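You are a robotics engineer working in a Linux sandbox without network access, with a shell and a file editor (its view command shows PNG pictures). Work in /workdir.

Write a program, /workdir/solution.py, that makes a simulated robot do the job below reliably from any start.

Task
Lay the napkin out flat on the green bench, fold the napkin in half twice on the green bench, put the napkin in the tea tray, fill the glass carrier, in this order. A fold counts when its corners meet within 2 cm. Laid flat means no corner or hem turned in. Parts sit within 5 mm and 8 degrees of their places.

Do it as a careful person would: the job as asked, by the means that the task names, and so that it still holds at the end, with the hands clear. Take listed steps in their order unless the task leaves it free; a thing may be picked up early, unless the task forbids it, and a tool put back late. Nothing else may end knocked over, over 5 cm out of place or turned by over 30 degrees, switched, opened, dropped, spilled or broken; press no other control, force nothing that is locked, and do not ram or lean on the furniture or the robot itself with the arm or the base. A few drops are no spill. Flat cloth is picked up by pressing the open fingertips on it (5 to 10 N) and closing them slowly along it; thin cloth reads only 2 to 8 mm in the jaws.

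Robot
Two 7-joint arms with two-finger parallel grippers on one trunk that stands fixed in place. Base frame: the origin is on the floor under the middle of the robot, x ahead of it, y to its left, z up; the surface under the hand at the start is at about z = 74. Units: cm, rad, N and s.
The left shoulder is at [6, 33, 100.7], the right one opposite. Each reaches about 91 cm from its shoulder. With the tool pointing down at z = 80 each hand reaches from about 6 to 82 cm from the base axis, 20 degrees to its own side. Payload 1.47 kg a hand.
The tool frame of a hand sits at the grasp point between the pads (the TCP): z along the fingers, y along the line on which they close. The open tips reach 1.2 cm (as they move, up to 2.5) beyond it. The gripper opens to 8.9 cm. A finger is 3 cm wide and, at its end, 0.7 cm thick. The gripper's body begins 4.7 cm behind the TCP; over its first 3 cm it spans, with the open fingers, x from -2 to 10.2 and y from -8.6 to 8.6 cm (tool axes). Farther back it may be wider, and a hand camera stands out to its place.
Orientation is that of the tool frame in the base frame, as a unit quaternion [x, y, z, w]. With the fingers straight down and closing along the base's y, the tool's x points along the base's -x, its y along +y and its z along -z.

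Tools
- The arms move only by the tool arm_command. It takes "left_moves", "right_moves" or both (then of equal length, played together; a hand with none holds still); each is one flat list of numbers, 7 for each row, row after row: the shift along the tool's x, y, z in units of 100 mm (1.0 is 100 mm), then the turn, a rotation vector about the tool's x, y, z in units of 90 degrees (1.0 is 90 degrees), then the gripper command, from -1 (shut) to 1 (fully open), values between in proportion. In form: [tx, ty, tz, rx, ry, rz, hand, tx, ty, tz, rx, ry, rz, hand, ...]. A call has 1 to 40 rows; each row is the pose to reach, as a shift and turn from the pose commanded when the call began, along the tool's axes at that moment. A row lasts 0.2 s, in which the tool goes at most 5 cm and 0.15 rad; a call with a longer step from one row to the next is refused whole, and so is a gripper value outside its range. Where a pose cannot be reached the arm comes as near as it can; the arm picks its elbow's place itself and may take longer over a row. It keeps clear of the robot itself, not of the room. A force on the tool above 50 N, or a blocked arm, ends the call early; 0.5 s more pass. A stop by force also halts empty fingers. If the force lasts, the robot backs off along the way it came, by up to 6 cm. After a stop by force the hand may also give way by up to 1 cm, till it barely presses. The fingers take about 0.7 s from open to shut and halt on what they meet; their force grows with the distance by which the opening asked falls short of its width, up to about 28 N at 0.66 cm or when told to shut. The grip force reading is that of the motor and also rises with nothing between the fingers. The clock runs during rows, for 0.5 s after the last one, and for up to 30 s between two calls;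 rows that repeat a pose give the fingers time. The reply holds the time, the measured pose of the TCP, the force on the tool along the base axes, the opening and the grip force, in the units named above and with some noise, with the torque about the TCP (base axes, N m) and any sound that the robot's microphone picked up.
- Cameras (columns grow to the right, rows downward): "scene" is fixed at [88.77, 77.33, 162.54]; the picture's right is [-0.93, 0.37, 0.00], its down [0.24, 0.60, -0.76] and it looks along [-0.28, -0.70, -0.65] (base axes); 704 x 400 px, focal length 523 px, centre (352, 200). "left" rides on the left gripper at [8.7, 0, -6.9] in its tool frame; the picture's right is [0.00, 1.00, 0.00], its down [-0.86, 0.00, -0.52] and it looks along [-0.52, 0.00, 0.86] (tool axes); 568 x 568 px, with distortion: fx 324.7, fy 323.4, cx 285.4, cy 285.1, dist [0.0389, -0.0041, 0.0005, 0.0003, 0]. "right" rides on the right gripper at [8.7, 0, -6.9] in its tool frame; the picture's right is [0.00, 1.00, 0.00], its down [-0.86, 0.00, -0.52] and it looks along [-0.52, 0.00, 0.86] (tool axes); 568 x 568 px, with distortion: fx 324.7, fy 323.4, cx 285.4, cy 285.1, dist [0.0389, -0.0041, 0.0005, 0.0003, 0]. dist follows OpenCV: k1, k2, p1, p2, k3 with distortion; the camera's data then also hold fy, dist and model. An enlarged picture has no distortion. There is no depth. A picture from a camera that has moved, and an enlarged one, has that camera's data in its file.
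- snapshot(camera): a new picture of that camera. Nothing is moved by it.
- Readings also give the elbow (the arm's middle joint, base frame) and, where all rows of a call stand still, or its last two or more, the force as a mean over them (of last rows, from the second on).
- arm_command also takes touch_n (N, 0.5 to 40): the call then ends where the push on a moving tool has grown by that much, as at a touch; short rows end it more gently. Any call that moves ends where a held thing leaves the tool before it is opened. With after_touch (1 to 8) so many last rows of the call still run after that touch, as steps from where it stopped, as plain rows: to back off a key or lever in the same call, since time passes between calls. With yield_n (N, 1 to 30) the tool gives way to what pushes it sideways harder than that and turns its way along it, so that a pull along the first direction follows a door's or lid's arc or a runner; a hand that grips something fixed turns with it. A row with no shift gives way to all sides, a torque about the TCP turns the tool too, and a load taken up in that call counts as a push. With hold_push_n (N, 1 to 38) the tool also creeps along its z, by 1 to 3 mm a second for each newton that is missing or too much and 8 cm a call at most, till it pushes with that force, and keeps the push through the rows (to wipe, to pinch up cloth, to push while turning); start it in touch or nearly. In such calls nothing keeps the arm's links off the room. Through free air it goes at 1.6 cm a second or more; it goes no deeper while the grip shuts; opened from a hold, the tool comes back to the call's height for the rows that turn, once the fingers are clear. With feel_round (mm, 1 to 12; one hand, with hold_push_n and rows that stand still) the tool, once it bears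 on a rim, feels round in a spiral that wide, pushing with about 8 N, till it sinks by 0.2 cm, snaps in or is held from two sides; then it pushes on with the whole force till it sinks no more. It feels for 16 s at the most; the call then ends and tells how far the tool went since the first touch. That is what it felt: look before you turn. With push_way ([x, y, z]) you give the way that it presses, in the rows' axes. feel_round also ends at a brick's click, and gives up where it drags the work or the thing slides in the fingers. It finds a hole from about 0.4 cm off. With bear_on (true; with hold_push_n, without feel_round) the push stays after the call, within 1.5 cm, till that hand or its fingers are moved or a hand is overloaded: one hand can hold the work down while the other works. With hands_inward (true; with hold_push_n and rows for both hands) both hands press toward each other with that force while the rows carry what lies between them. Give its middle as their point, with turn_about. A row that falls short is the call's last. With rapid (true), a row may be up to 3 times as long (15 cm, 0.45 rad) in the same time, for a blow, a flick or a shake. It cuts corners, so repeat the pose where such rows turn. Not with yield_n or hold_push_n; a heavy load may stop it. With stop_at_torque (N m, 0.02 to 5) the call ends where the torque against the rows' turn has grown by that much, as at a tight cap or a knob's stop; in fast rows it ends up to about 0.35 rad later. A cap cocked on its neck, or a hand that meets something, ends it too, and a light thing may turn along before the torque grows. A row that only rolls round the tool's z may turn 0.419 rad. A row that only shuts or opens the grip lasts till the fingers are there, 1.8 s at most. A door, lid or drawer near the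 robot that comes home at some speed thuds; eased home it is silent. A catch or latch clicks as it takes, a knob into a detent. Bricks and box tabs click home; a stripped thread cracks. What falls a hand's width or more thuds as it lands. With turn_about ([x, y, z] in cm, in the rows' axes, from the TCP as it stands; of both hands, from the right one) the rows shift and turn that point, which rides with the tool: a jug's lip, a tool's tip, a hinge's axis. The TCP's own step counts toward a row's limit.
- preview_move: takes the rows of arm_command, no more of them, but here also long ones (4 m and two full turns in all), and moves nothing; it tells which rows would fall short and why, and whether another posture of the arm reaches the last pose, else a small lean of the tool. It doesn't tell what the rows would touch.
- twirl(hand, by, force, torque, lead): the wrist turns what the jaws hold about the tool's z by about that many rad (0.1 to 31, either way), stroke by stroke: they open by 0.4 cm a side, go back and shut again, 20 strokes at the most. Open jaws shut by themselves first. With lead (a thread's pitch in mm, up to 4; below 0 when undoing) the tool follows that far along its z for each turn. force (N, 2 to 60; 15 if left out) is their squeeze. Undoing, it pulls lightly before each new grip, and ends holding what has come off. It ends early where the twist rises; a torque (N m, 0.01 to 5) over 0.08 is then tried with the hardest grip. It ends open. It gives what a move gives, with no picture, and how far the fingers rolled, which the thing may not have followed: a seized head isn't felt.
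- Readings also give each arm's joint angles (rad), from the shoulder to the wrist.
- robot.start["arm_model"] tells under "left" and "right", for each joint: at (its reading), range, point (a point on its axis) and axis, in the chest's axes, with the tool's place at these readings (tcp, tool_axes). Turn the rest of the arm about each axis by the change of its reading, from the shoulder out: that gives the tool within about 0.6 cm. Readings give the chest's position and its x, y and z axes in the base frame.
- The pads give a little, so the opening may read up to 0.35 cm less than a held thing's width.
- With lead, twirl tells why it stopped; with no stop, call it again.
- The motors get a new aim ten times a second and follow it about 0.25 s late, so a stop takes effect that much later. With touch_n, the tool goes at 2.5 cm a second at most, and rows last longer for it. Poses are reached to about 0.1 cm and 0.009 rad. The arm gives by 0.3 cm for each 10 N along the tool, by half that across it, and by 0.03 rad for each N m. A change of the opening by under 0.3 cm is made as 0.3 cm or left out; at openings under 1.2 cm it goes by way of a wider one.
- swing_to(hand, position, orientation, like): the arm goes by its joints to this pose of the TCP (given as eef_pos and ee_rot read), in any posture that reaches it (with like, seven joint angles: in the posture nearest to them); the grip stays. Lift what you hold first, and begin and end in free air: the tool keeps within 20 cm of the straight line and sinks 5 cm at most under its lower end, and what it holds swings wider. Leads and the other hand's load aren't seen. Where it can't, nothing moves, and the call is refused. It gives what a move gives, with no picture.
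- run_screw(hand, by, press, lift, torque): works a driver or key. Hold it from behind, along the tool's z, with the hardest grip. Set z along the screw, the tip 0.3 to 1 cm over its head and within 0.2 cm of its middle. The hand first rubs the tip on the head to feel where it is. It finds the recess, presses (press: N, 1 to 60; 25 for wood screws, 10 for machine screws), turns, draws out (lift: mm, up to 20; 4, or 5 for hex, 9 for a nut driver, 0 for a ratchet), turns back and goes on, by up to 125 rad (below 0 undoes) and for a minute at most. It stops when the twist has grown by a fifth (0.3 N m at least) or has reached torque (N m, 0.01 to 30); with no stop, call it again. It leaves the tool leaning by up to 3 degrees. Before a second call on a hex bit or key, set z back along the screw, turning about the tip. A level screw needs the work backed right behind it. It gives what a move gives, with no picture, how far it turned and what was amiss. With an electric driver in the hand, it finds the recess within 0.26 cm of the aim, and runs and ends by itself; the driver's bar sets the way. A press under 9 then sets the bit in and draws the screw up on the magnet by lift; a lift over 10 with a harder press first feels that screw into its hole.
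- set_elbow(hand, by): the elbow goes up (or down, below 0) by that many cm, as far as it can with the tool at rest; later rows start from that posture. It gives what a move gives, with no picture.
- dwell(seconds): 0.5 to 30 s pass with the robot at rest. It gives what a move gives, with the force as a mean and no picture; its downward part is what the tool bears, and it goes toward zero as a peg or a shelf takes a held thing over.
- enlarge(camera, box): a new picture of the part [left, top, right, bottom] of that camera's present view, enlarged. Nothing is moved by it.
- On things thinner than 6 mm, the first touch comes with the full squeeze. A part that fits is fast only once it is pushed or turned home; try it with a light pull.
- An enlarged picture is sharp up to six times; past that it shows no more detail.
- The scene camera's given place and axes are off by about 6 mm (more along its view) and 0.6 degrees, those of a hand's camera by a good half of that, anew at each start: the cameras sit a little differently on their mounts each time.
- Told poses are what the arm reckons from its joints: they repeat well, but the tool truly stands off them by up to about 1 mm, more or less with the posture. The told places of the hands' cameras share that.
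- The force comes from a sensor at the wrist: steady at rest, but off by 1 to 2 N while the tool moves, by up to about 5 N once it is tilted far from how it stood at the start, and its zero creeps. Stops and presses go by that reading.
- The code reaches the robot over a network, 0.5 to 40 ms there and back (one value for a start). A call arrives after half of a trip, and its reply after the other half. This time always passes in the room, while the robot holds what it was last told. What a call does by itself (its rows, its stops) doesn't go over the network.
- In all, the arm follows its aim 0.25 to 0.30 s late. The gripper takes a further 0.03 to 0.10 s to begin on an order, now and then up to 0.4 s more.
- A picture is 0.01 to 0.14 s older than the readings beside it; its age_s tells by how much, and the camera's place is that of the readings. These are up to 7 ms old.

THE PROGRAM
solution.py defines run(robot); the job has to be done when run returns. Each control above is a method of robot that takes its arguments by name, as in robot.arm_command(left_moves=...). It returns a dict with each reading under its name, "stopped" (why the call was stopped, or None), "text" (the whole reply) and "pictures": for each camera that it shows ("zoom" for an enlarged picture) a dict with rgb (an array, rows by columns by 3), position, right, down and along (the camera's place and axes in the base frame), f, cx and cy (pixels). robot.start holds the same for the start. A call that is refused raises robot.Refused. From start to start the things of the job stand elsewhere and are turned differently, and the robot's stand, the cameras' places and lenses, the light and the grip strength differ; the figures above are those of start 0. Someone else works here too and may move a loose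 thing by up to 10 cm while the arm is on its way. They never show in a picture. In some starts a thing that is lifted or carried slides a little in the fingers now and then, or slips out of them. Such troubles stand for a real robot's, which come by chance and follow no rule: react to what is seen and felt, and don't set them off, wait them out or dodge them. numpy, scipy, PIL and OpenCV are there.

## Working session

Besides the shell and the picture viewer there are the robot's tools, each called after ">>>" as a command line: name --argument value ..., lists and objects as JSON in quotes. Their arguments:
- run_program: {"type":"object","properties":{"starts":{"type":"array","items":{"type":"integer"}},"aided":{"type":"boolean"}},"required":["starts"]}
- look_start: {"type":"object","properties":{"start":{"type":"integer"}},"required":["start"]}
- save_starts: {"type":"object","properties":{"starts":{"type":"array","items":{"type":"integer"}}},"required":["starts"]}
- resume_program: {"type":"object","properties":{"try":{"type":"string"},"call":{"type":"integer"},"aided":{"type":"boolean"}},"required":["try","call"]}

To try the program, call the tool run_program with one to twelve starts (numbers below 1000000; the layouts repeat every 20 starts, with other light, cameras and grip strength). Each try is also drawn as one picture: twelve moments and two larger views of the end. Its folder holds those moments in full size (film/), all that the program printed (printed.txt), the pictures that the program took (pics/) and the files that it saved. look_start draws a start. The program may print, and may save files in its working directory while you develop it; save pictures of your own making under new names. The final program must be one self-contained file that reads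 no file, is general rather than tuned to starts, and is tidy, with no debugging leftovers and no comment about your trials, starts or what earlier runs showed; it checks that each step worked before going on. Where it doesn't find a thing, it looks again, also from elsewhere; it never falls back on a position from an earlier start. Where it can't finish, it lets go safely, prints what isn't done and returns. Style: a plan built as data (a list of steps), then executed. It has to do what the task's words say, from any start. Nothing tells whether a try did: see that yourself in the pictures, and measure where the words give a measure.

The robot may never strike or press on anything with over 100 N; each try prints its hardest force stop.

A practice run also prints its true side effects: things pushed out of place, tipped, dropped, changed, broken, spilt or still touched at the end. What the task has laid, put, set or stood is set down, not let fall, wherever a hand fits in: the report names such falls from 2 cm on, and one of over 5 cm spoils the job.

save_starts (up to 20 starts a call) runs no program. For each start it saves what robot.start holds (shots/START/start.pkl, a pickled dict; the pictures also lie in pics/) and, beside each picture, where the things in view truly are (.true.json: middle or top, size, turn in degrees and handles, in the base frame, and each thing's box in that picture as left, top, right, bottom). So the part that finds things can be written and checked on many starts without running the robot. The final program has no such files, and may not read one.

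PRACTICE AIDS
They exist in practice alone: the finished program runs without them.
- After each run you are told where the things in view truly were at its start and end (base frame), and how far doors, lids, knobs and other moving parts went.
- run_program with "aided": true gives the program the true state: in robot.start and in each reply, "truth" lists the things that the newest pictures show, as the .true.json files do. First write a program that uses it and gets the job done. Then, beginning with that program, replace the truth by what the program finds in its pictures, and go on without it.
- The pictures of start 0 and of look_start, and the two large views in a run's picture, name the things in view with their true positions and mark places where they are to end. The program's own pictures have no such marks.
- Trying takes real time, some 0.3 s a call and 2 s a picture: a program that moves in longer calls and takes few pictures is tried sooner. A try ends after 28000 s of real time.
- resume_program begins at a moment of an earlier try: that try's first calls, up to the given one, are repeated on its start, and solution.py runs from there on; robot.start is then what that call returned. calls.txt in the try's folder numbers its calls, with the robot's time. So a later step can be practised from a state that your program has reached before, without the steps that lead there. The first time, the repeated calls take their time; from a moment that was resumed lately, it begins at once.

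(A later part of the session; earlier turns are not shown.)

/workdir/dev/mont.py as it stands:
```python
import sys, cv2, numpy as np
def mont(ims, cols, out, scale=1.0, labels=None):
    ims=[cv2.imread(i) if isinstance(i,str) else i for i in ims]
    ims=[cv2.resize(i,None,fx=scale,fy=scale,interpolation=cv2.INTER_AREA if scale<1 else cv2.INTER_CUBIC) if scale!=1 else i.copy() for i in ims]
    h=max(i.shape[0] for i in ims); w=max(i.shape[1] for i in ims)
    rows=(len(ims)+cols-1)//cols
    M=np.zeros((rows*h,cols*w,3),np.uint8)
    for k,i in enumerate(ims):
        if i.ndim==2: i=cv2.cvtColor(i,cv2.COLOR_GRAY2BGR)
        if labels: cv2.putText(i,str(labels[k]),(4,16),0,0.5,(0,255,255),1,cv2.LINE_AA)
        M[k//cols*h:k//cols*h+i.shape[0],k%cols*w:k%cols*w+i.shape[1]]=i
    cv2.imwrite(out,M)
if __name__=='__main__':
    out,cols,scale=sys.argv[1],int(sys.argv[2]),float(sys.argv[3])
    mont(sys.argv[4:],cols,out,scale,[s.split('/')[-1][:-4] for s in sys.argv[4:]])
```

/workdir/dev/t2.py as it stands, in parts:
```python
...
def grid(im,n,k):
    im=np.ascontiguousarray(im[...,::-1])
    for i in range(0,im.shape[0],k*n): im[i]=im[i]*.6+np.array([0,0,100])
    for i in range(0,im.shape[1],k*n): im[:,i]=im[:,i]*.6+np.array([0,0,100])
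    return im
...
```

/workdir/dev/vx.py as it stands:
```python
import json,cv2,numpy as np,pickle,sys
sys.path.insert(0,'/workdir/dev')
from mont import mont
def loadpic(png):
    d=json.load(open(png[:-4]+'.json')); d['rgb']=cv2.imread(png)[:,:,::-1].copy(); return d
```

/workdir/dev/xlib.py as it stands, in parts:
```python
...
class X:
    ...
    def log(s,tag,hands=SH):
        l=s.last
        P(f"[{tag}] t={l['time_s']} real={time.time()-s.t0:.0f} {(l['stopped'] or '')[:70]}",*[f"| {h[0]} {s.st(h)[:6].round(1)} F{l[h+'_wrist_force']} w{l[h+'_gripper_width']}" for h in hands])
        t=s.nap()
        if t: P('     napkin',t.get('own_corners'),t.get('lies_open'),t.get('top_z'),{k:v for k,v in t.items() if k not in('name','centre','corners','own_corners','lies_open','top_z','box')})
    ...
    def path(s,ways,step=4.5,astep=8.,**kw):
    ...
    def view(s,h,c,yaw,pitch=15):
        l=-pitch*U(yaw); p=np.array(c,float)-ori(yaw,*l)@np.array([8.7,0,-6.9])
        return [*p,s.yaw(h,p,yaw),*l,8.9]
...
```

View /workdir/viz/a.png

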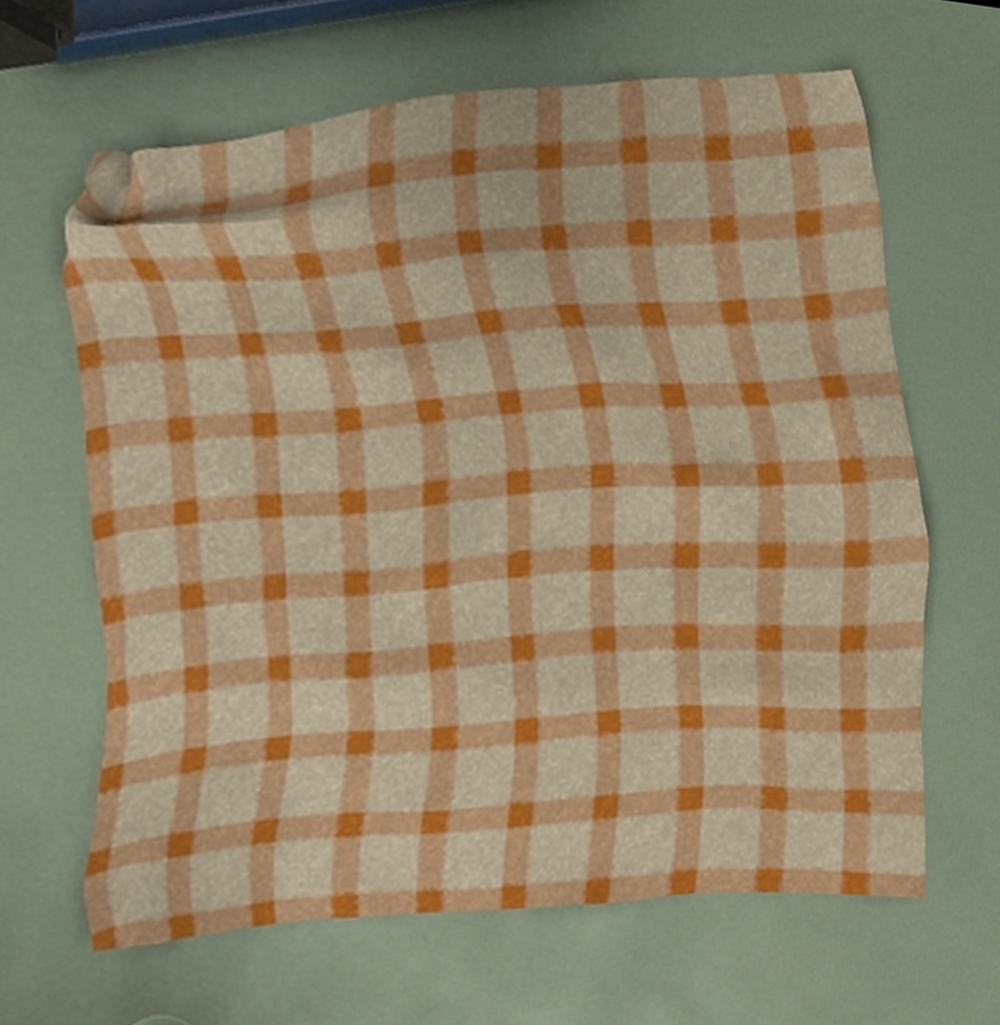

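```bash
cd /workdir && cut -c1-220 runs/008_start13/log.txt | grep -v napkin; cut -c1-250 runs/007_start13/log.txt; tail -5 runs/008_start13/calls.txt | cut -c1-300; python3 -c "
import pickle
s=pickle.load(open('shots/0/start.pkl','rb')); print(s.keys()); print(s['arm_model']['right'])"
```

```text
[start] t=51.8 real=0  | l [ 40.1  20.  105.   89.9  10.1   0.2] F[0.3, 0.3, -0.3] w2.49 | r [ 51.4 -13.1 110.1 179.7  15.1  -0.4] F[0.2, -0.3, -0.4] w8.87
variant 3.5 0.5 6
[pressed] t=56.6 real=8  | l [ 66.  -16.6  82.  269.6  -0.2 -40. ] F[0.4, -0.6, -0.1] w2.49 | r [ 65.9 -30.6  76.6  90.2   0.2  -0.3] F[0.2, 0.2, 4.1] w3.51
[pinched] t=64.0 real=28  | r [ 65.9 -30.6  76.6  90.2   0.4  -0.2] F[0.8, 0.6, 2.9] w0.64
[lift] t=65.4 real=33  | r [ 65.8 -30.6  80.3  90.2   0.2  -0.3] F[0.1, 0.1, -0.4] w0.2
[rel] t=67.0 real=38  | r [ 65.8 -30.7  81.9  90.2   0.2  -0.3] F[0.3, -0.3, -0.4] w2.0
variant 3.0 1.5 1
[pressed] t=69.8 real=44  | l [ 65.9  -7.   82.  270.1   0.2 -40. ] F[0.1, 0.0, 0.0] w2.49 | r [ 65.9 -20.9  76.6  89.8   0.3  -0. ] F[-0.8, 0.3, 4.5] w3.04
[pinched] t=71.1 real=48  | r [ 65.9 -20.9  76.6  89.9   0.4   0.2] F[0.6, 0.1, 2.6] w0.2
[lift] t=72.0 real=52  | r [ 65.9 -21.   80.3  89.8   0.1   0.1] F[0.0, -0.2, -0.1] w0.2
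[rel] t=73.6 real=56  | r [ 65.9 -21.   82.   89.8   0.1   0.2] F[0.0, 0.4, -0.4] w2.0
variant 2.0 0.8 1
[pressed] t=76.2 real=62  | l [ 66.    2.   81.9 270.2  -0.1 -39.8] F[0.1, 0.0, -0.2] w2.49 | r [ 68.5 -12.   76.6  89.9   0.1  -0.1] F[-0.8, 0.4, 3.9] w2.0
[pinched] t=77.0 real=64  | r [ 68.5 -12.   76.6  89.9   0.2  -0.5] F[0.2, 0.7, 0.6] w0.03
[lift] t=78.6 real=67  | r [ 68.5 -12.1  80.3  89.9  -0.1  -0.1] F[0.2, 0.4, -0.2] w0.03
[rel] t=81.4 real=74  | r [ 68.5 -12.   82.2  89.9  -0.   -0.2] F[0.5, 0.5, -0.3] w2.03
[start] t=38.2 real=0 stopped in row 5 (left hand): the force on the tool changed by as much | l [ 49.9   2.7 109.5  90.1   0.   -0. ] F[0.0, -0.8, -0.1] w0.12 | r [ 50.  -28.6 110.   90.2  -0.2  -0.2] F[0.0, 1.5, -0.2] w0.17
     napkin [[48.9, 3.2, 106.7], [49.0, -29.0, 106.7], [50.0, -31.9, 78.1], [47.7, -1.4, 74.6]] 0.08 108.6 {}
[laid] t=46.0 real=36  | l [35.   2.2 77.  89.9 29.7 -0.3] F[-0.1, 0.3, -0.4] w0.12 | r [ 35.  -28.1  77.   89.8  30.   -0. ] F[0.1, 0.4, -0.5] w0.17
     napkin [[35.5, 2.3, 74.1], [36.1, -28.7, 74.1], [66.2, -32.4, 74.5], [69.1, 0.8, 74.1]] 0.95 76.2 {}
[released] t=49.0 real=47  | l [33.9  2.2 92.  90.  10.6  0.2] F[0.0, 0.3, -0.3] w2.49 | r [ 34.  -28.2  92.   90.2  10.    0.1] F[0.2, 0.3, -0.3] w2.52
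     napkin [[35.6, 2.9, 74.1], [35.7, -29.3, 74.1], [66.1, -32.4, 74.5], [69.1, 0.8, 74.1]] 0.96 75.6 {}
[top] t=51.8 real=52  | l [ 40.1  20.  105.   89.9  10.1   0.3] F[0.3, 0.4, -0.2] w2.49 | r [ 51.4 -13.1 110.1 179.7  15.1  -0.5] F[-0.4, 0.2, -0.2] w8.87
     napkin [[35.6, 2.9, 74.1], [35.7, -29.3, 74.1], [66.1, -32.4, 74.5], [69.1, 0.8, 74.1]] 0.96 75.6 {}
53 77.0 s enlarge
54 78.6 s arm_command
55 78.6 s enlarge
56 81.4 s arm_command
57 81.5 s enlarge
dict_keys(['stopped', 'text', 'time_s', 'left_eef_pos', 'left_ee_rot', 'left_wrist_force', 'left_torque', 'left_gripper_width', 'left_gripper_force', 'left_joint angles', 'left_elbow', 'right_eef_pos', 'right_ee_rot', 'right_wrist_force', 'right_torque', 'right_gripper_width', 'right_gripper_force', 'right_joint angles', 'right_elbow', 'chest position', 'chest axes', 'pictures', 'arm_model'])
{'at': [-1.13761, -0.67614, 0.91979, 2.21325, 0.52814, 1.40604, 2.70578], 'range': [[-3.05433, 3.05433], [-2.02458, 2.05949], [-3.05433, 3.05433], [-0.05236, 3.15905], [-3.05433, 3.05433], [-1.65806, 3.10669], [-3.05433, 3.05433]], 'point': [[6.0, -33.0, 0.0], [6.0, -33.0, 0.0], [-1.7, -16.36, 22.85], [3.14, -16.86, 24.85], [36.41, -28.04, 25.84], [36.41, -28.04, 25.84], [43.3, -31.26, 16.14]], 'axis': [[0.0, 0.0, 1.0], [0.9076, 0.4198, 0.0], [-0.2627, 0.568, 0.78], [0.2896, 0.8175, -0.4978], [0.8943, -0.4165, -0.1638], [0.4221, 0.9065, -0.0007], [-0.0001, -0.0007, -1.0]], 'slides': [False, False, False, False, False, False, False], 'tcp': [43.29, -31.27, 1.16], 'tool_axes': [[-1.0, -0.0001, 0.0001], [-0.0001, 1.0, -0.0007], [-0.0001, -0.0007, -1.0]]}
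```

```bash
cd /workdir && cat > parts/p1_geometry.py <<'EOF'
"""Lay a napkin flat, fold it twice, put it in the tea tray and fill the glass carrier.

Lengths are in cm and angles in degrees, all in the robot's base frame.
"""
import itertools
import math
from dataclasses import dataclass

import cv2
import numpy as np
from scipy import ndimage, optimize
from scipy.spatial.transform import Rotation

# ---------------------------------------------------------------- sizes
BENCH = 74.0                        # height of the bench top
NAPKIN = 33.5                       # side of the napkin
CHECK, STRIPE = 3.35, 0.92          # period of its checks, width of a stripe
TRAY_HALF, TRAY_RIM, TRAY_FLOOR = 12.5, BENCH + 2.2, BENCH + 0.4
GLASS_RADIUS, GLASS_RIM = 2.7, BENCH + 8.0
RING_RADIUS, RING_OFFSET, RING_HEIGHT = 2.75, 5.1, BENCH + 4.5
HANDLE_TOP = BENCH + 13.3

SHOULDER = {"left": np.array([6.0, 33.0, 100.7]), "right": np.array([6.0, -33.0, 100.7])}
HANDS = tuple(SHOULDER)
OPEN = 8.9                          # widest opening of the jaws
CAMERA = np.array([8.7, 0.0, -6.9])  # place of a hand's camera in its tool frame


class Failure(Exception):
    """A step could not be done."""


# ---------------------------------------------------------------- geometry
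def unit(angle):
    """Unit vector(s) in the plane of the bench."""
    return np.stack([np.cos(np.radians(angle)), np.sin(np.radians(angle))], -1)


def heading(vector):
    return np.degrees(np.arctan2(vector[..., 1], vector[..., 0]))


def norm(vector):
    return np.linalg.norm(vector, axis=-1)


def wrap(angle, period=360.0):
    return (angle + period / 2) % period - period / 2


def at_height(xy, z):
    xy = np.asarray(xy, float)
    return np.concatenate([xy, np.broadcast_to(z, xy.shape[:-1])[..., None]], -1)


def square(centre, turn, half):
    """Corners of a square: near left, near right, far right, far left at turn 0."""
    return centre + half * math.sqrt(2) * unit(turn + np.array([135.0, 225.0, 315.0, 45.0]))


def square_distance(xy, centre, turn, half):
    """Signed distance of points from a square's outline, below 0 inside."""
    local = np.abs((xy - centre) @ unit(turn + np.array([0.0, 90.0])).T) - half
    return norm(np.maximum(local, 0)) + np.minimum(local.max(-1), 0)


EOF
cat > parts/p2_view.py <<'EOF'
# ---------------------------------------------------------------- pictures
class View:
    """A picture and its camera; mount is the camera's error (shift in cm, turn in degrees)."""

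    def __init__(self, picture, mount=np.zeros(6)):
        self.picture = picture
        told = np.array([picture["right"], picture["down"], picture["along"]], float)
        self.place = np.array(picture["position"], float) + mount[:3] @ told
        self.axes = Rotation.from_rotvec(mount[3:], degrees=True).as_matrix() @ told

    def pixels(self, points):
        """Where points of the room show in the picture (column, row)."""
        picture = self.picture
        local = (points - self.place) @ self.axes.T
        depth = np.maximum(local[..., 2], 0.1)
        x, y = local[..., 0] / depth, local[..., 1] / depth
        if picture.get("dist") is not None:
            k1, k2, p1, p2, k3 = picture["dist"]
            r2 = np.minimum(x * x + y * y, 3.0)
            gain = 1 + r2 * (k1 + r2 * (k2 + r2 * k3))
            x, y = (x * gain + 2 * p1 * x * y + p2 * (r2 + 2 * x * x),
                    y * gain + p1 * (r2 + 2 * y * y) + 2 * p2 * x * y)
        return np.stack([x * picture["f"] + picture["cx"],
                         y * picture.get("fy", picture["f"]) + picture["cy"]], -1)


class Map:
    """A view redrawn as seen from straight above, true to scale at one height."""

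    def __init__(self, view, centre, half, z=BENCH, cell=0.1):
        self.view, self.z, self.cell = view, z, cell
        self.origin = np.asarray(centre, float) - half
        steps = np.arange(0, 2 * half, cell)
        self.grid = self.origin + np.stack(np.meshgrid(steps, steps), -1)
        pixels = view.pixels(at_height(self.grid, z)).astype(np.float32)
        rgb = view.picture["rgb"].astype(np.float32)
        self.seen = ((pixels > 1) & (pixels < np.array(rgb.shape[1::-1]) - 2)).all(-1)
        rgb = cv2.remap(cv2.GaussianBlur(rgb, (0, 0), 0.6), pixels[..., 0], pixels[..., 1],
                        cv2.INTER_LINEAR, borderMode=cv2.BORDER_REPLICATE)
        self.rgb = rgb  # DBG
        logs = np.log(rgb + 4)
        red, blue = logs[..., 0] - logs[..., 1], logs[..., 2] - logs[..., 1]
        green = self.seen & (0.65 * red + 0.35 * blue < -0.04) & (blue < 0.12) & (rgb[..., 1] > 50)
        if green.mean() < 0.01:
            green = np.ones_like(green)
        # Colours are taken relative to the bench, which cancels the light and the colour cast.
        self.red, self.blue = red - np.median(red[green]), blue - np.median(blue[green])
        self.light = logs[..., 1] - np.median(logs[..., 1][green])

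    def sample(self, image, xy):
        index = np.moveaxis((np.asarray(xy) - self.origin) / self.cell, -1, 0)[::-1]
        return ndimage.map_coordinates(image, index, np.float32, order=1, mode="nearest")

    def blur(self, image, size):
        return cv2.GaussianBlur(image.astype(np.float32), (0, 0), size / self.cell)

    def distance(self, mask):
        """Distance of every cell from the mask."""
        return cv2.distanceTransform((~mask).astype(np.uint8), cv2.DIST_L2, 5) * self.cell

    def outline(self, mask):
        """The outer edge of a mask, anticlockwise, with a point every millimetre."""
        contours, _ = cv2.findContours(mask.astype(np.uint8), cv2.RETR_EXTERNAL,
                                       cv2.CHAIN_APPROX_NONE)
        contour = max(contours, key=cv2.contourArea)
        if cv2.contourArea(contour, oriented=True) < 0:
            contour = contour[::-1]
        points = ndimage.gaussian_filter1d(contour[:, 0] * self.cell, 1.2, axis=0, mode="wrap")
        points = np.vstack([points, points[:1]]) + self.origin
        length = np.r_[0, np.cumsum(norm(np.diff(points, axis=0)))]
        even = np.arange(0, length[-1], 0.1)
        return np.stack([np.interp(even, length, column) for column in points.T], -1)


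def largest_patch(mask, weight):
    """The connected part of the mask that holds the most weight, with its holes filled."""
    labels, count = ndimage.label(mask)
    if count == 0:
        return mask
    sums = ndimage.sum(weight, labels, np.arange(1, count + 1))
    return ndimage.binary_fill_holes(labels == 1 + np.argmax(sums))


EOF
cat > /tmp/b.py <<'EOF'
import sys,glob; sys.path.insert(0,'/workdir/dev')
from vx import *
exec(open('/workdir/parts/p1_geometry.py').read()+open('/workdir/parts/p2_view.py').read())
ims=[]
fs=['004_start1/pics/013_zoom','004_start13/pics/012_zoom','004_start2/pics/013_zoom','004_start3/pics/012_zoom','007_start13/pics/036_right']+['009_start%d/pics/016_right'%s for s in (21,26,28)]
for f in fs:
    try: p=loadpic('/workdir/runs/'+f+'.png')
    except Exception as e: print(f,e); continue
    m=Map(View(p),[50,-15],32,cell=0.14)
    g=lambda a,lo,hi:np.clip((a-lo)/(hi-lo)*255,0,255).astype(np.uint8)
    ims+=[m.rgb[:,:,::-1].astype(np.uint8),cv2.applyColorMap(g(0.65*m.red+0.35*m.blue,-0.1,0.4),cv2.COLORMAP_JET)]
mont(ims,4,'/workdir/viz/a.png')
EOF
python3 /tmp/b.py
```

```text
(no output)
```

View /workdir/viz/a.png

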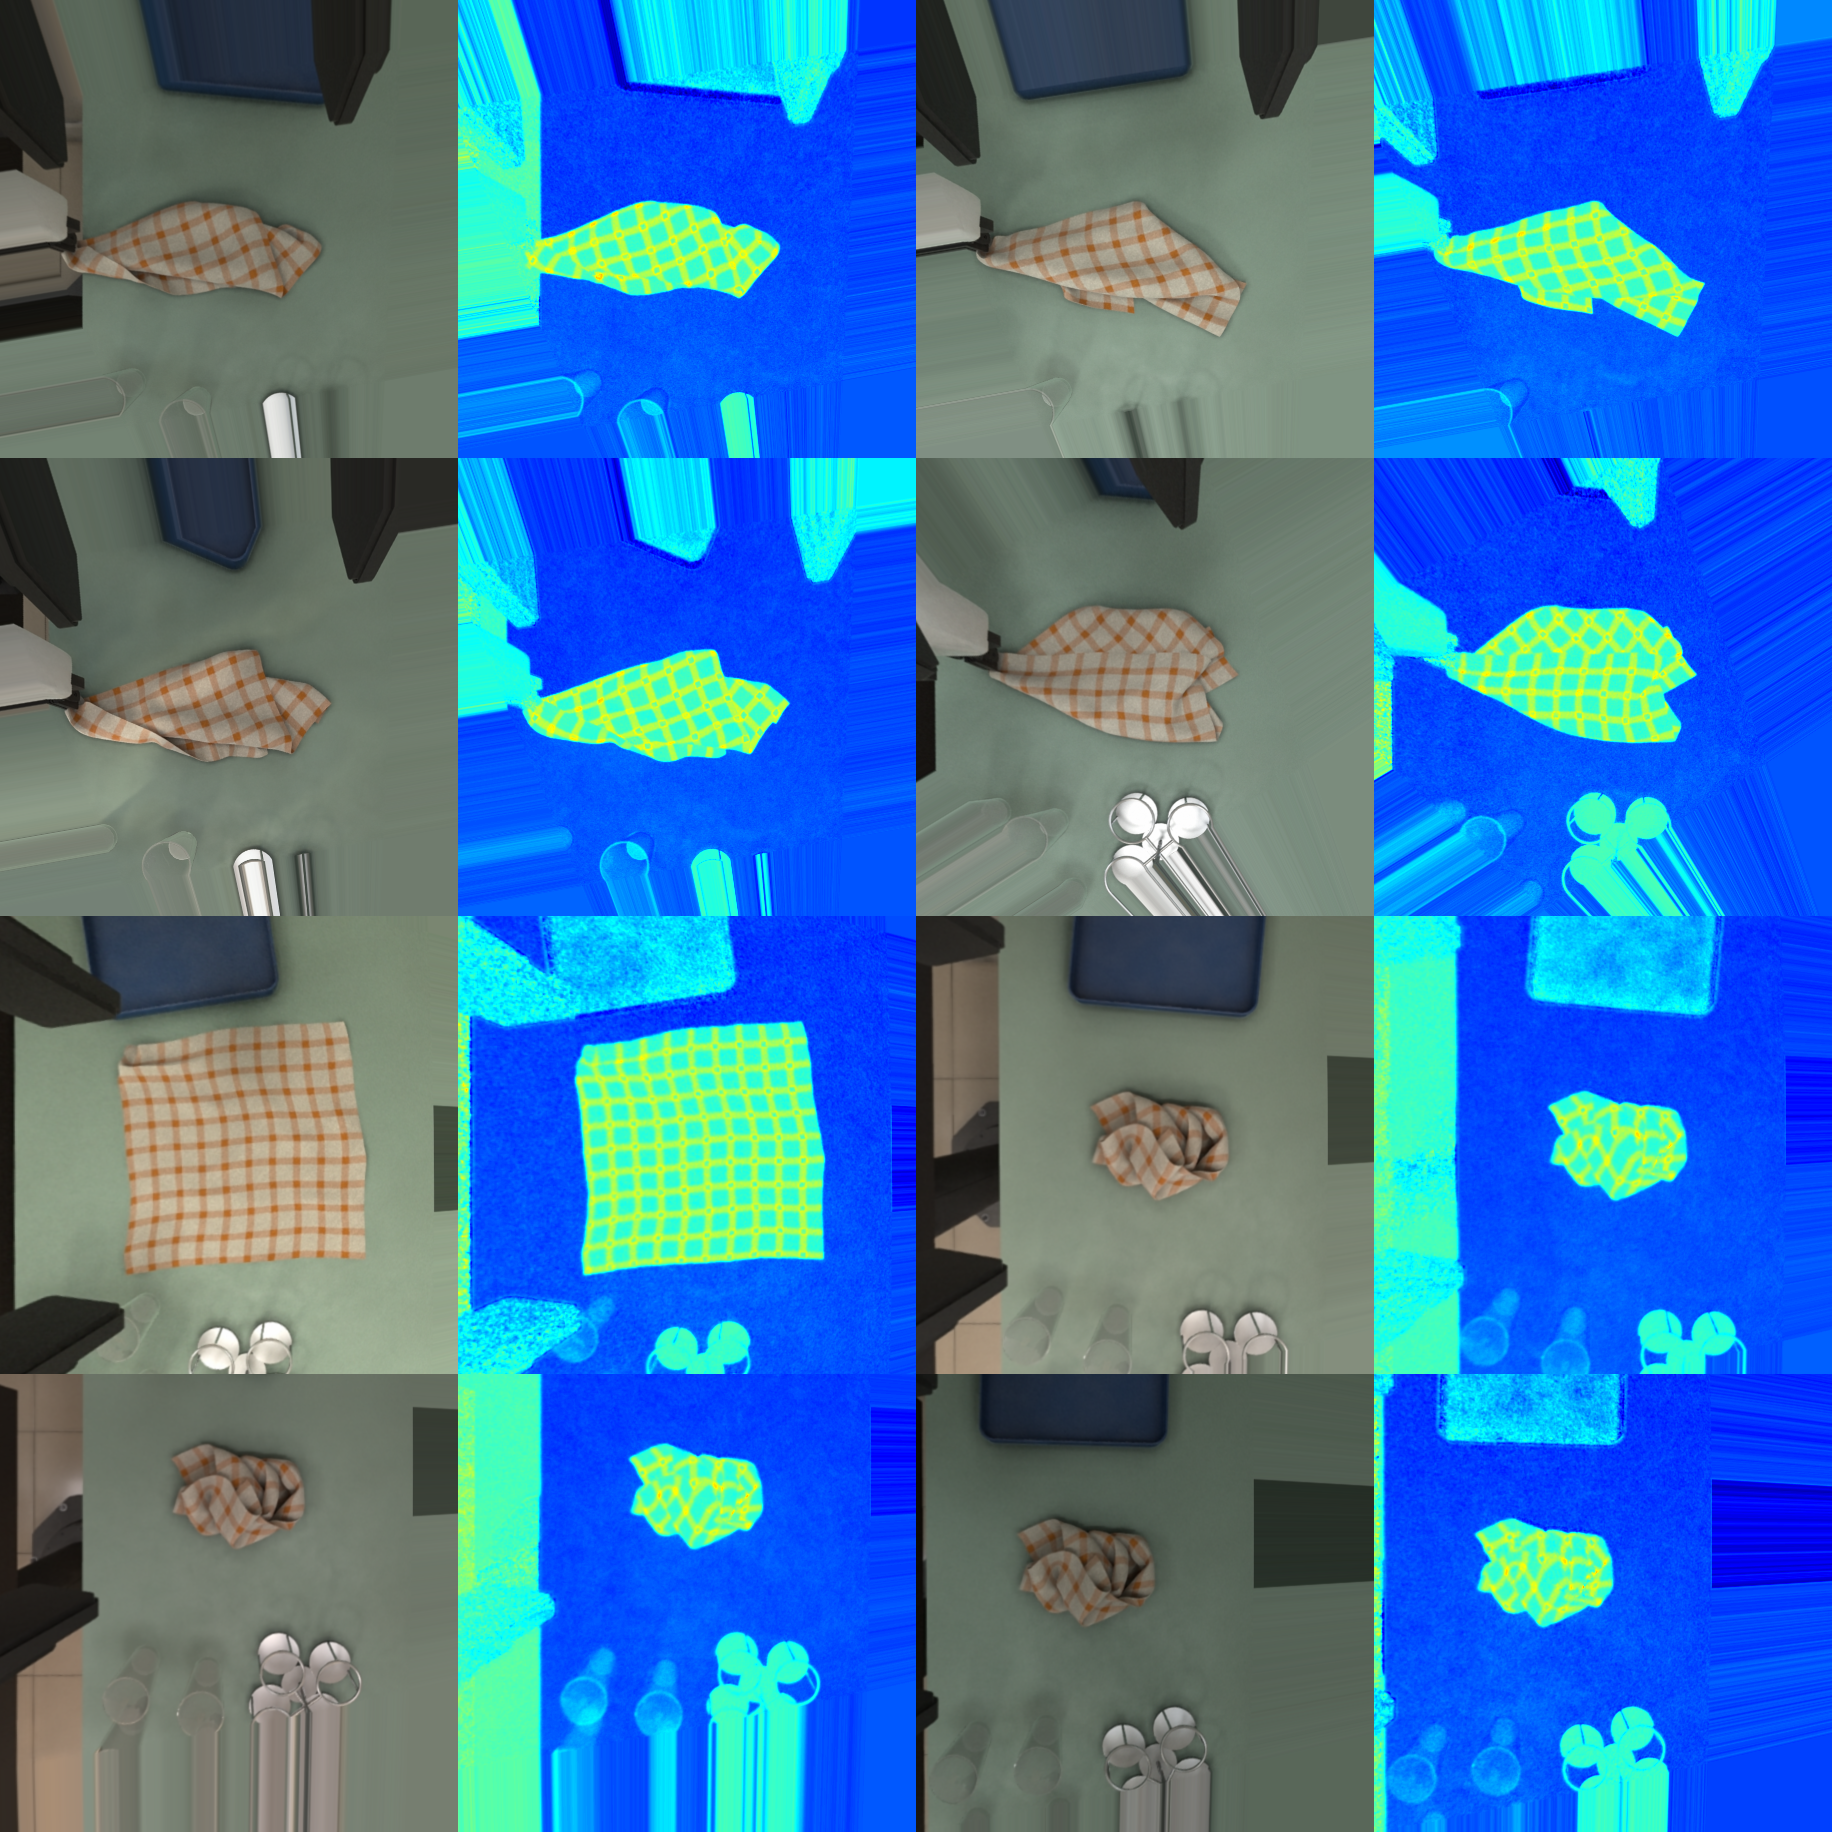

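```bash
cd /workdir && cat > parts/p3_cloth.py <<'EOF'
# ---------------------------------------------------------------- the napkin in a picture
@dataclass
class Tip:
    """A place on the napkin's outline where a hand could pinch it."""
    xy: np.ndarray
    outward: float          # heading from the cloth to the bare bench
    match: float = 0.0      # how well the checks there fit a corner of the napkin
    striped: int = 0        # how many of that corner's two hems carry a stripe

    @property
    def is_corner(self):
        return self.match > 0.72


class Cloth:
    """The napkin as one map shows it: its mask, outline and tips."""

    def __init__(self, chart):
        self.chart = chart
        warm = chart.blur(0.65 * chart.red + 0.35 * chart.blue, 0.05) > 0.085
        dots = (chart.blur(chart.red, 0.1) > 0.6) & (chart.light > -1.5) & chart.seen
        mask = warm & (chart.red > 0.04) & (chart.light > -1.1) & chart.seen
        mask = ndimage.binary_opening(mask & (chart.distance(dots) < 4.0), iterations=2)
        self.mask = largest_patch(mask, dots)
        self.area = self.mask.sum() * chart.cell ** 2
        self.found = self.area > 25 and (dots & self.mask).sum() * chart.cell ** 2 > 0.02 * self.area
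        if self.found:
            self.centre = chart.grid[self.mask].mean(0)
            self.outline = chart.outline(self.mask)
            inner = np.pad(chart.seen[1:-1, 1:-1], 1)
            self.whole = chart.distance(~inner)[self.mask].min() > 0.4

    def tips(self):
        """The pointed places of the outline."""
        line = self.outline
        ahead, behind = np.roll(line, -16, 0) - line, np.roll(line, 16, 0) - line
        angle = (heading(behind) - heading(ahead)) % 360
        sharpest = angle == ndimage.minimum_filter1d(angle, 21, mode="wrap")
        return [self.tip(index) for index in np.flatnonzero(sharpest & (angle < 140))]

    def tip(self, index):
        """Fit the checks beside an outline point to each kind of corner that the napkin has."""
        line = self.outline
        arms = [line[(index + way * np.arange(4, 24)) % len(line)] for way in (1, -1)]
        ways = np.array([arm[10:].mean(0) - arm[:10].mean(0) for arm in arms])
        ways /= norm(ways)[:, None]
        opening = (heading(ways[1]) - heading(ways[0])) % 360
        tip = Tip(line[index], heading(ways[0]) + opening / 2 + 180)
        if not 45 < opening < 130:
            return tip
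        along = np.linalg.solve(np.array([ways[0], -ways[1]]).T, arms[1].mean(0) - arms[0].mean(0))
        crossing = arms[0].mean(0) + along[0] * ways[0]
        if norm(crossing - tip.xy) < 0.6:
            tip.xy = crossing
        steps = np.arange(0.2, 3.9, 0.2)
        u, v = (axis.ravel() for axis in np.meshgrid(steps, steps))
        u, v = u[u + v < 6.0], v[u + v < 6.0]
        sides = [np.array([scale * unit(heading(way) + turn) for scale in (0.78, 0.9, 1.0, 1.08)
                           for turn in (-8, 0, 8)]) for way in ways]
        points = (tip.xy + u[:, None] * sides[0][:, None, None]
                  + v[:, None] * sides[1][None, :, None]).reshape(-1, len(u), 2)
        tone = np.sqrt(np.clip(self.chart.sample(self.chart.red, points) - 0.15, 0.0, 0.8))
        tone -= tone.mean(1, keepdims=True)
        for first, second in itertools.product((0, 1), repeat=2):
            pattern = stripe_share(u, first) + stripe_share(v, second)
            pattern -= pattern.mean()
            match = (tone @ pattern / (norm(tone) * norm(pattern) + 1e-9)).max()
            if match > tip.match:
                tip.match, tip.striped = match, first + second
        return tip


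def stripe_share(distance, hem_is_striped):
    """1 on a stripe and 0 between stripes, at a distance from a hem."""
    middle = STRIPE / 2 if hem_is_striped else CHECK - STRIPE / 2
    return np.clip((STRIPE / 2 - np.abs(wrap(distance - middle, CHECK))) / 0.3 + 0.5, 0, 1)


EOF
cat > dev/draw.py <<'EOF'
def draw_cloth(c,tips=None,truth=None,extra=(),scale=1.0):
    m=c.chart; im=np.ascontiguousarray(m.rgb[:,:,::-1].clip(0,255).astype(np.uint8))
    px=lambda p:tuple(int(round(v)) for v in (np.asarray(p)[:2]-m.origin)/m.cell)
    if c.found:
        for p in c.outline[::8]: cv2.circle(im,px(p),1,(255,255,0),-1)
        for t in (c.tips() if tips is None else tips):
            col=(0,255,0) if t.is_corner else (0,0,255)
            cv2.circle(im,px(t.xy),4,col,1)
            if t.match>0: cv2.putText(im,'%.2f/%d'%(t.match,t.striped),px(t.xy+2.2*unit(t.outward)-[2,0]),0,0.45,col,1,cv2.LINE_AA)
    for p in (truth if truth is not None else []): cv2.drawMarker(im,px(p),(255,0,255),cv2.MARKER_TILTED_CROSS,9,2)
    for p in extra: cv2.drawMarker(im,px(p),(0,255,255),cv2.MARKER_CROSS,11,1)
    return im
EOF
cat > /tmp/b.py <<'EOF'
import sys,glob,time; sys.path.insert(0,'/workdir/dev')
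from vx import *
for f in ('parts/p1_geometry','parts/p2_view','parts/p3_cloth','dev/draw'): exec(open('/workdir/'+f+'.py').read())
ims=[]
fs=['004_start1/pics/013_zoom','004_start13/pics/012_zoom','004_start2/pics/013_zoom','004_start3/pics/012_zoom','007_start13/pics/036_right','007_start13/pics/037_zoom']+['009_start%d/pics/016_right'%s for s in (21,26,28)]+['009_start%d/pics/020_right'%s for s in (21,28,32)]
for f in fs:
    try: p=loadpic('/workdir/runs/'+f+'.png')
    except Exception as e: print(f,e); continue
    c=Cloth(Map(View(p),[50,-15],35,cell=0.2))
    if not c.found: print('nf',f); continue
    t=time.time();c=Cloth(Map(View(p),c.centre,23,z=74.2)); ims.append(draw_cloth(c)); print(f,c.area,c.whole,time.time()-t)
mont(ims,4,'/workdir/viz/a.png')
EOF
python3 /tmp/b.py
```

```text
nf 004_start1/pics/013_zoom
nf 004_start13/pics/012_zoom
004_start2/pics/013_zoom 351.2900000000001 True 0.05197644233703613
nf 004_start3/pics/012_zoom
nf 007_start13/pics/036_right
nf 007_start13/pics/037_zoom
nf 009_start21/pics/016_right
nf 009_start26/pics/016_right
nf 009_start28/pics/016_right
nf 009_start21/pics/020_right
nf 009_start28/pics/020_right
009_start32/pics/020_right [Errno 2] No such file or directory: '/workdir/runs/009_start32/pics/020_right.json'
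```

View /workdir/viz/a.png

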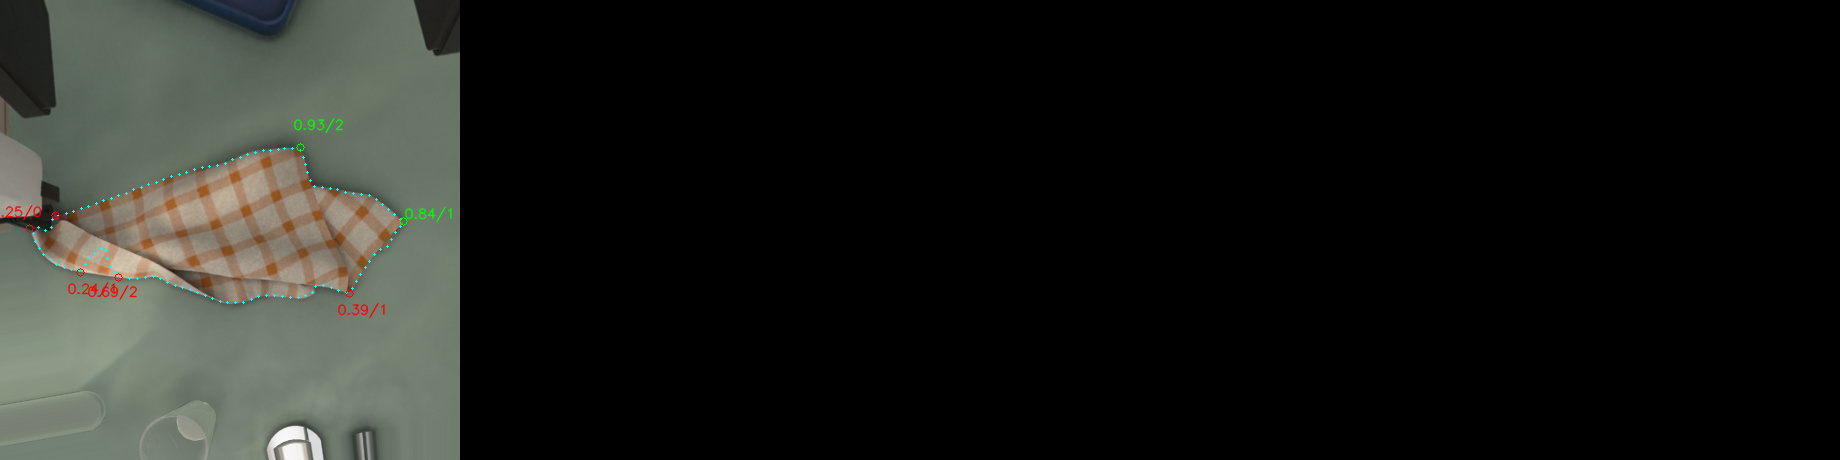

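```bash
cd /workdir && cat > /tmp/c.py <<'EOF'
import sys,glob,time; sys.path.insert(0,'/workdir/dev')
from vx import *
for f in ('parts/p1_geometry','parts/p2_view','parts/p3_cloth','dev/draw'): exec(open('/workdir/'+f+'.py').read())
np.set_printoptions(precision=2,suppress=True,linewidth=200)
for i in range(20):
    s=pickle.load(open(f'/workdir/shots/{i}/start.pkl','rb'))
    T=json.load(open(f'/workdir/shots/{i}/pics/000_scene.true.json'))['things']; n=[t for t in T if t['name']=='napkin'][0]['centre']
    for cam in ('right','scene'):
        m=Map(View(s['pictures'][cam]),n[:2],20,z=76)
        k=(norm(m.grid-n[:2])<5)&m.seen&(m.light>-1)
        if k.sum()<1000: continue
        print(i,cam,'red',np.percentile(m.red[k],[5,30,60,80,93,97,99]),'blue',np.percentile(m.blue[k],[1,3,7,30,70,95]),'light',np.percentile(m.light[k],[5,50,95]))
EOF
python3 /tmp/c.py
```

```text
0 right red [0.16 0.19 0.27 0.31 0.4  0.51 0.58] blue [-0.61 -0.39 -0.19 -0.07 -0.    0.01] light [-0.58 -0.08  0.16]
0 scene red [0.18 0.21 0.26 0.3  0.36 0.4  0.45] blue [-0.29 -0.21 -0.15 -0.06 -0.01  0.02] light [-0.38 -0.01  0.19]
1 right red [0.17 0.19 0.26 0.31 0.37 0.47 0.57] blue [-0.51 -0.3  -0.14 -0.07  0.    0.02] light [-0.46 -0.05  0.14]
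1 scene red [0.17 0.21 0.27 0.31 0.37 0.41 0.46] blue [-0.27 -0.21 -0.15 -0.06 -0.01  0.01] light [-0.35 -0.02  0.15]
2 right red [0.17 0.2  0.28 0.32 0.39 0.5  0.6 ] blue [-0.6  -0.36 -0.17 -0.08 -0.01  0.01] light [-0.47  0.06  0.3 ]
2 scene red [0.07 0.2  0.26 0.31 0.37 0.41 0.46] blue [-0.31 -0.23 -0.16 -0.07 -0.02  0.01] light [-0.54 -0.07  0.18]
3 right red [0.17 0.19 0.27 0.32 0.38 0.49 0.6 ] blue [-0.6  -0.34 -0.15 -0.07  0.    0.01] light [-0.52 -0.05  0.16]
3 scene red [0.18 0.21 0.26 0.3  0.35 0.4  0.45] blue [-0.24 -0.18 -0.12 -0.05 -0.    0.02] light [-0.39 -0.01  0.18]
4 right red [0.16 0.18 0.27 0.31 0.39 0.55 0.6 ] blue [-0.69 -0.49 -0.18 -0.08 -0.    0.01] light [-0.62 -0.05  0.19]
4 scene red [0.18 0.21 0.26 0.29 0.34 0.38 0.42] blue [-0.22 -0.15 -0.11 -0.05 -0.01  0.02] light [-0.3   0.05  0.22]
5 right red [0.17 0.18 0.27 0.31 0.38 0.5  0.59] blue [-0.59 -0.36 -0.16 -0.07  0.    0.01] light [-0.51 -0.05  0.17]
5 scene red [0.18 0.21 0.25 0.29 0.35 0.38 0.42] blue [-0.23 -0.17 -0.13 -0.06 -0.01  0.01] light [-0.31 -0.02  0.15]
6 right red [0.16 0.18 0.25 0.31 0.37 0.5  0.59] blue [-0.63 -0.38 -0.16 -0.07  0.    0.02] light [-0.44 -0.01  0.17]
6 scene red [0.18 0.21 0.26 0.29 0.34 0.38 0.43] blue [-0.24 -0.16 -0.11 -0.05 -0.    0.02] light [-0.41  0.04  0.19]
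7 right red [0.16 0.18 0.27 0.31 0.42 0.55 0.61] blue [-0.71 -0.51 -0.22 -0.08 -0.    0.01] light [-0.61 -0.1   0.14]
7 scene red [0.18 0.22 0.27 0.31 0.37 0.42 0.47] blue [-0.31 -0.23 -0.16 -0.07 -0.01  0.01] light [-0.58  0.01  0.21]
8 right red [0.16 0.18 0.27 0.32 0.4  0.53 0.6 ] blue [-0.67 -0.39 -0.18 -0.08 -0.    0.01] light [-0.63 -0.1   0.15]
8 scene red [0.18 0.21 0.27 0.3  0.36 0.41 0.46] blue [-0.26 -0.19 -0.14 -0.06 -0.01  0.01] light [-0.32 -0.02  0.16]
9 right red [0.17 0.18 0.27 0.31 0.38 0.5  0.58] blue [-0.59 -0.35 -0.16 -0.07 -0.    0.01] light [-0.48 -0.04  0.18]
9 scene red [0.18 0.2  0.24 0.27 0.3  0.33 0.37] blue [-0.15 -0.11 -0.07 -0.04 -0.01  0.01] light [-0.23  0.03  0.21]
10 right red [0.16 0.18 0.27 0.32 0.39 0.53 0.61] blue [-0.67 -0.4  -0.17 -0.07  0.01  0.02] light [-0.48 -0.05  0.15]
10 scene red [0.04 0.21 0.26 0.29 0.34 0.37 0.41] blue [-0.21 -0.16 -0.12 -0.06 -0.02  0.01] light [-0.39 -0.01  0.17]
11 right red [0.16 0.22 0.29 0.34 0.4  0.51 0.61] blue [-0.6  -0.35 -0.19 -0.1  -0.03  0.03] light [-0.45  0.08  0.5 ]
11 scene red [0.15 0.22 0.26 0.3  0.34 0.38 0.43] blue [-0.21 -0.15 -0.12 -0.06 -0.01  0.01] light [-0.45 -0.05  0.45]
12 right red [0.16 0.19 0.26 0.31 0.4  0.52 0.59] blue [-0.61 -0.4  -0.19 -0.07 -0.    0.01] light [-0.46 -0.05  0.12]
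12 scene red [0.15 0.2  0.25 0.29 0.35 0.39 0.44] blue [-0.27 -0.2  -0.14 -0.06 -0.01  0.01] light [-0.53 -0.06  0.14]
13 right red [0.16 0.18 0.27 0.31 0.37 0.48 0.59] blue [-0.62 -0.34 -0.16 -0.08 -0.    0.01] light [-0.54 -0.08  0.14]
13 scene red [0.18 0.21 0.26 0.3  0.35 0.4  0.45] blue [-0.29 -0.2  -0.13 -0.06 -0.01  0.02] light [-0.34 -0.    0.15]
14 right red [0.16 0.18 0.27 0.31 0.36 0.47 0.59] blue [-0.6  -0.31 -0.14 -0.07 -0.    0.01] light [-0.61 -0.06  0.17]
14 scene red [0.17 0.21 0.26 0.29 0.35 0.38 0.42] blue [-0.22 -0.15 -0.12 -0.05 -0.    0.02] light [-0.6   0.02  0.2 ]
15 right red [0.17 0.19 0.27 0.31 0.38 0.5  0.59] blue [-0.6  -0.36 -0.16 -0.07 -0.    0.01] light [-0.53 -0.06  0.15]
15 scene red [0.07 0.21 0.25 0.28 0.33 0.37 0.43] blue [-0.27 -0.17 -0.12 -0.05 -0.01  0.01] light [-0.36  0.    0.17]
16 right red [0.17 0.18 0.26 0.31 0.36 0.48 0.59] blue [-0.6  -0.31 -0.14 -0.07 -0.    0.01] light [-0.56 -0.06  0.14]
16 scene red [0.17 0.21 0.26 0.29 0.36 0.41 0.45] blue [-0.27 -0.2  -0.14 -0.06 -0.01  0.01] light [-0.31 -0.01  0.13]
17 right red [0.16 0.18 0.27 0.31 0.37 0.5  0.6 ] blue [-0.65 -0.36 -0.16 -0.07  0.    0.01] light [-0.52 -0.04  0.17]
17 scene red [0.18 0.21 0.26 0.29 0.35 0.39 0.43] blue [-0.24 -0.18 -0.12 -0.06 -0.01  0.01] light [-0.38 -0.02  0.17]
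18 right red [0.17 0.19 0.26 0.31 0.37 0.5  0.58] blue [-0.6  -0.35 -0.16 -0.07  0.    0.01] light [-0.45 -0.02  0.15]
18 scene red [0.18 0.21 0.26 0.29 0.34 0.38 0.44] blue [-0.22 -0.16 -0.11 -0.05 -0.    0.02] light [-0.33 -0.01  0.15]
19 right red [0.16 0.18 0.27 0.31 0.36 0.49 0.59] blue [-0.61 -0.33 -0.14 -0.07 -0.    0.01] light [-0.58 -0.08  0.16]
19 scene red [0.18 0.21 0.25 0.28 0.33 0.37 0.44] blue [-0.23 -0.16 -0.1  -0.04 -0.    0.02] light [-0.46  0.    0.18]
```

```bash
cd /workdir && python3 - <<'EOF'
p='parts/p3_cloth.py'; s=open(p).read()
s=s.replace("""        dots = (chart.blur(chart.red, 0.1) > 0.6) & (chart.light > -1.5) & chart.seen
""","""        red = chart.blur(chart.red, 0.15)
        dots = (red > 0.34) & (red - chart.blur(red, 1.0) > 0.08) & (chart.light > -1.2) & chart.seen
""")
s=s.replace("(dots & self.mask).sum() * chart.cell ** 2 > 0.02 * self.area","dots[self.mask].mean() > 0.02")
s=s.replace("tone = np.sqrt(np.clip(self.chart.sample(self.chart.red, points) - 0.15, 0.0, 0.8))","tone = np.interp(self.chart.sample(self.chart.red, points), (0.15, 0.31, 0.6), (0, 1, 2))")
open(p,'w').write(s)
EOF
python3 /tmp/b.py
```

```text
004_start1/pics/013_zoom 339.39000000000004 False 0.04659414291381836
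004_start13/pics/012_zoom 358.43000000000006 True 0.04344487190246582
004_start2/pics/013_zoom 356.99000000000007 True 0.04573345184326172
004_start3/pics/012_zoom 449.4800000000001 True 0.039031982421875
007_start13/pics/036_right 1056.8600000000001 True 0.04176688194274902
007_start13/pics/037_zoom 1059.8500000000001 True 0.0372464656829834
009_start21/pics/016_right 204.64000000000004 True 0.04319429397583008
009_start26/pics/016_right 191.15000000000003 True 0.04382920265197754
009_start28/pics/016_right 202.43000000000004 True 0.045020103454589844
009_start21/pics/020_right 186.58000000000004 False 0.044213056564331055
009_start28/pics/020_right 199.93000000000004 True 0.039881229400634766
009_start32/pics/020_right [Errno 2] No such file or directory: '/workdir/runs/009_start32/pics/020_right.json'
```

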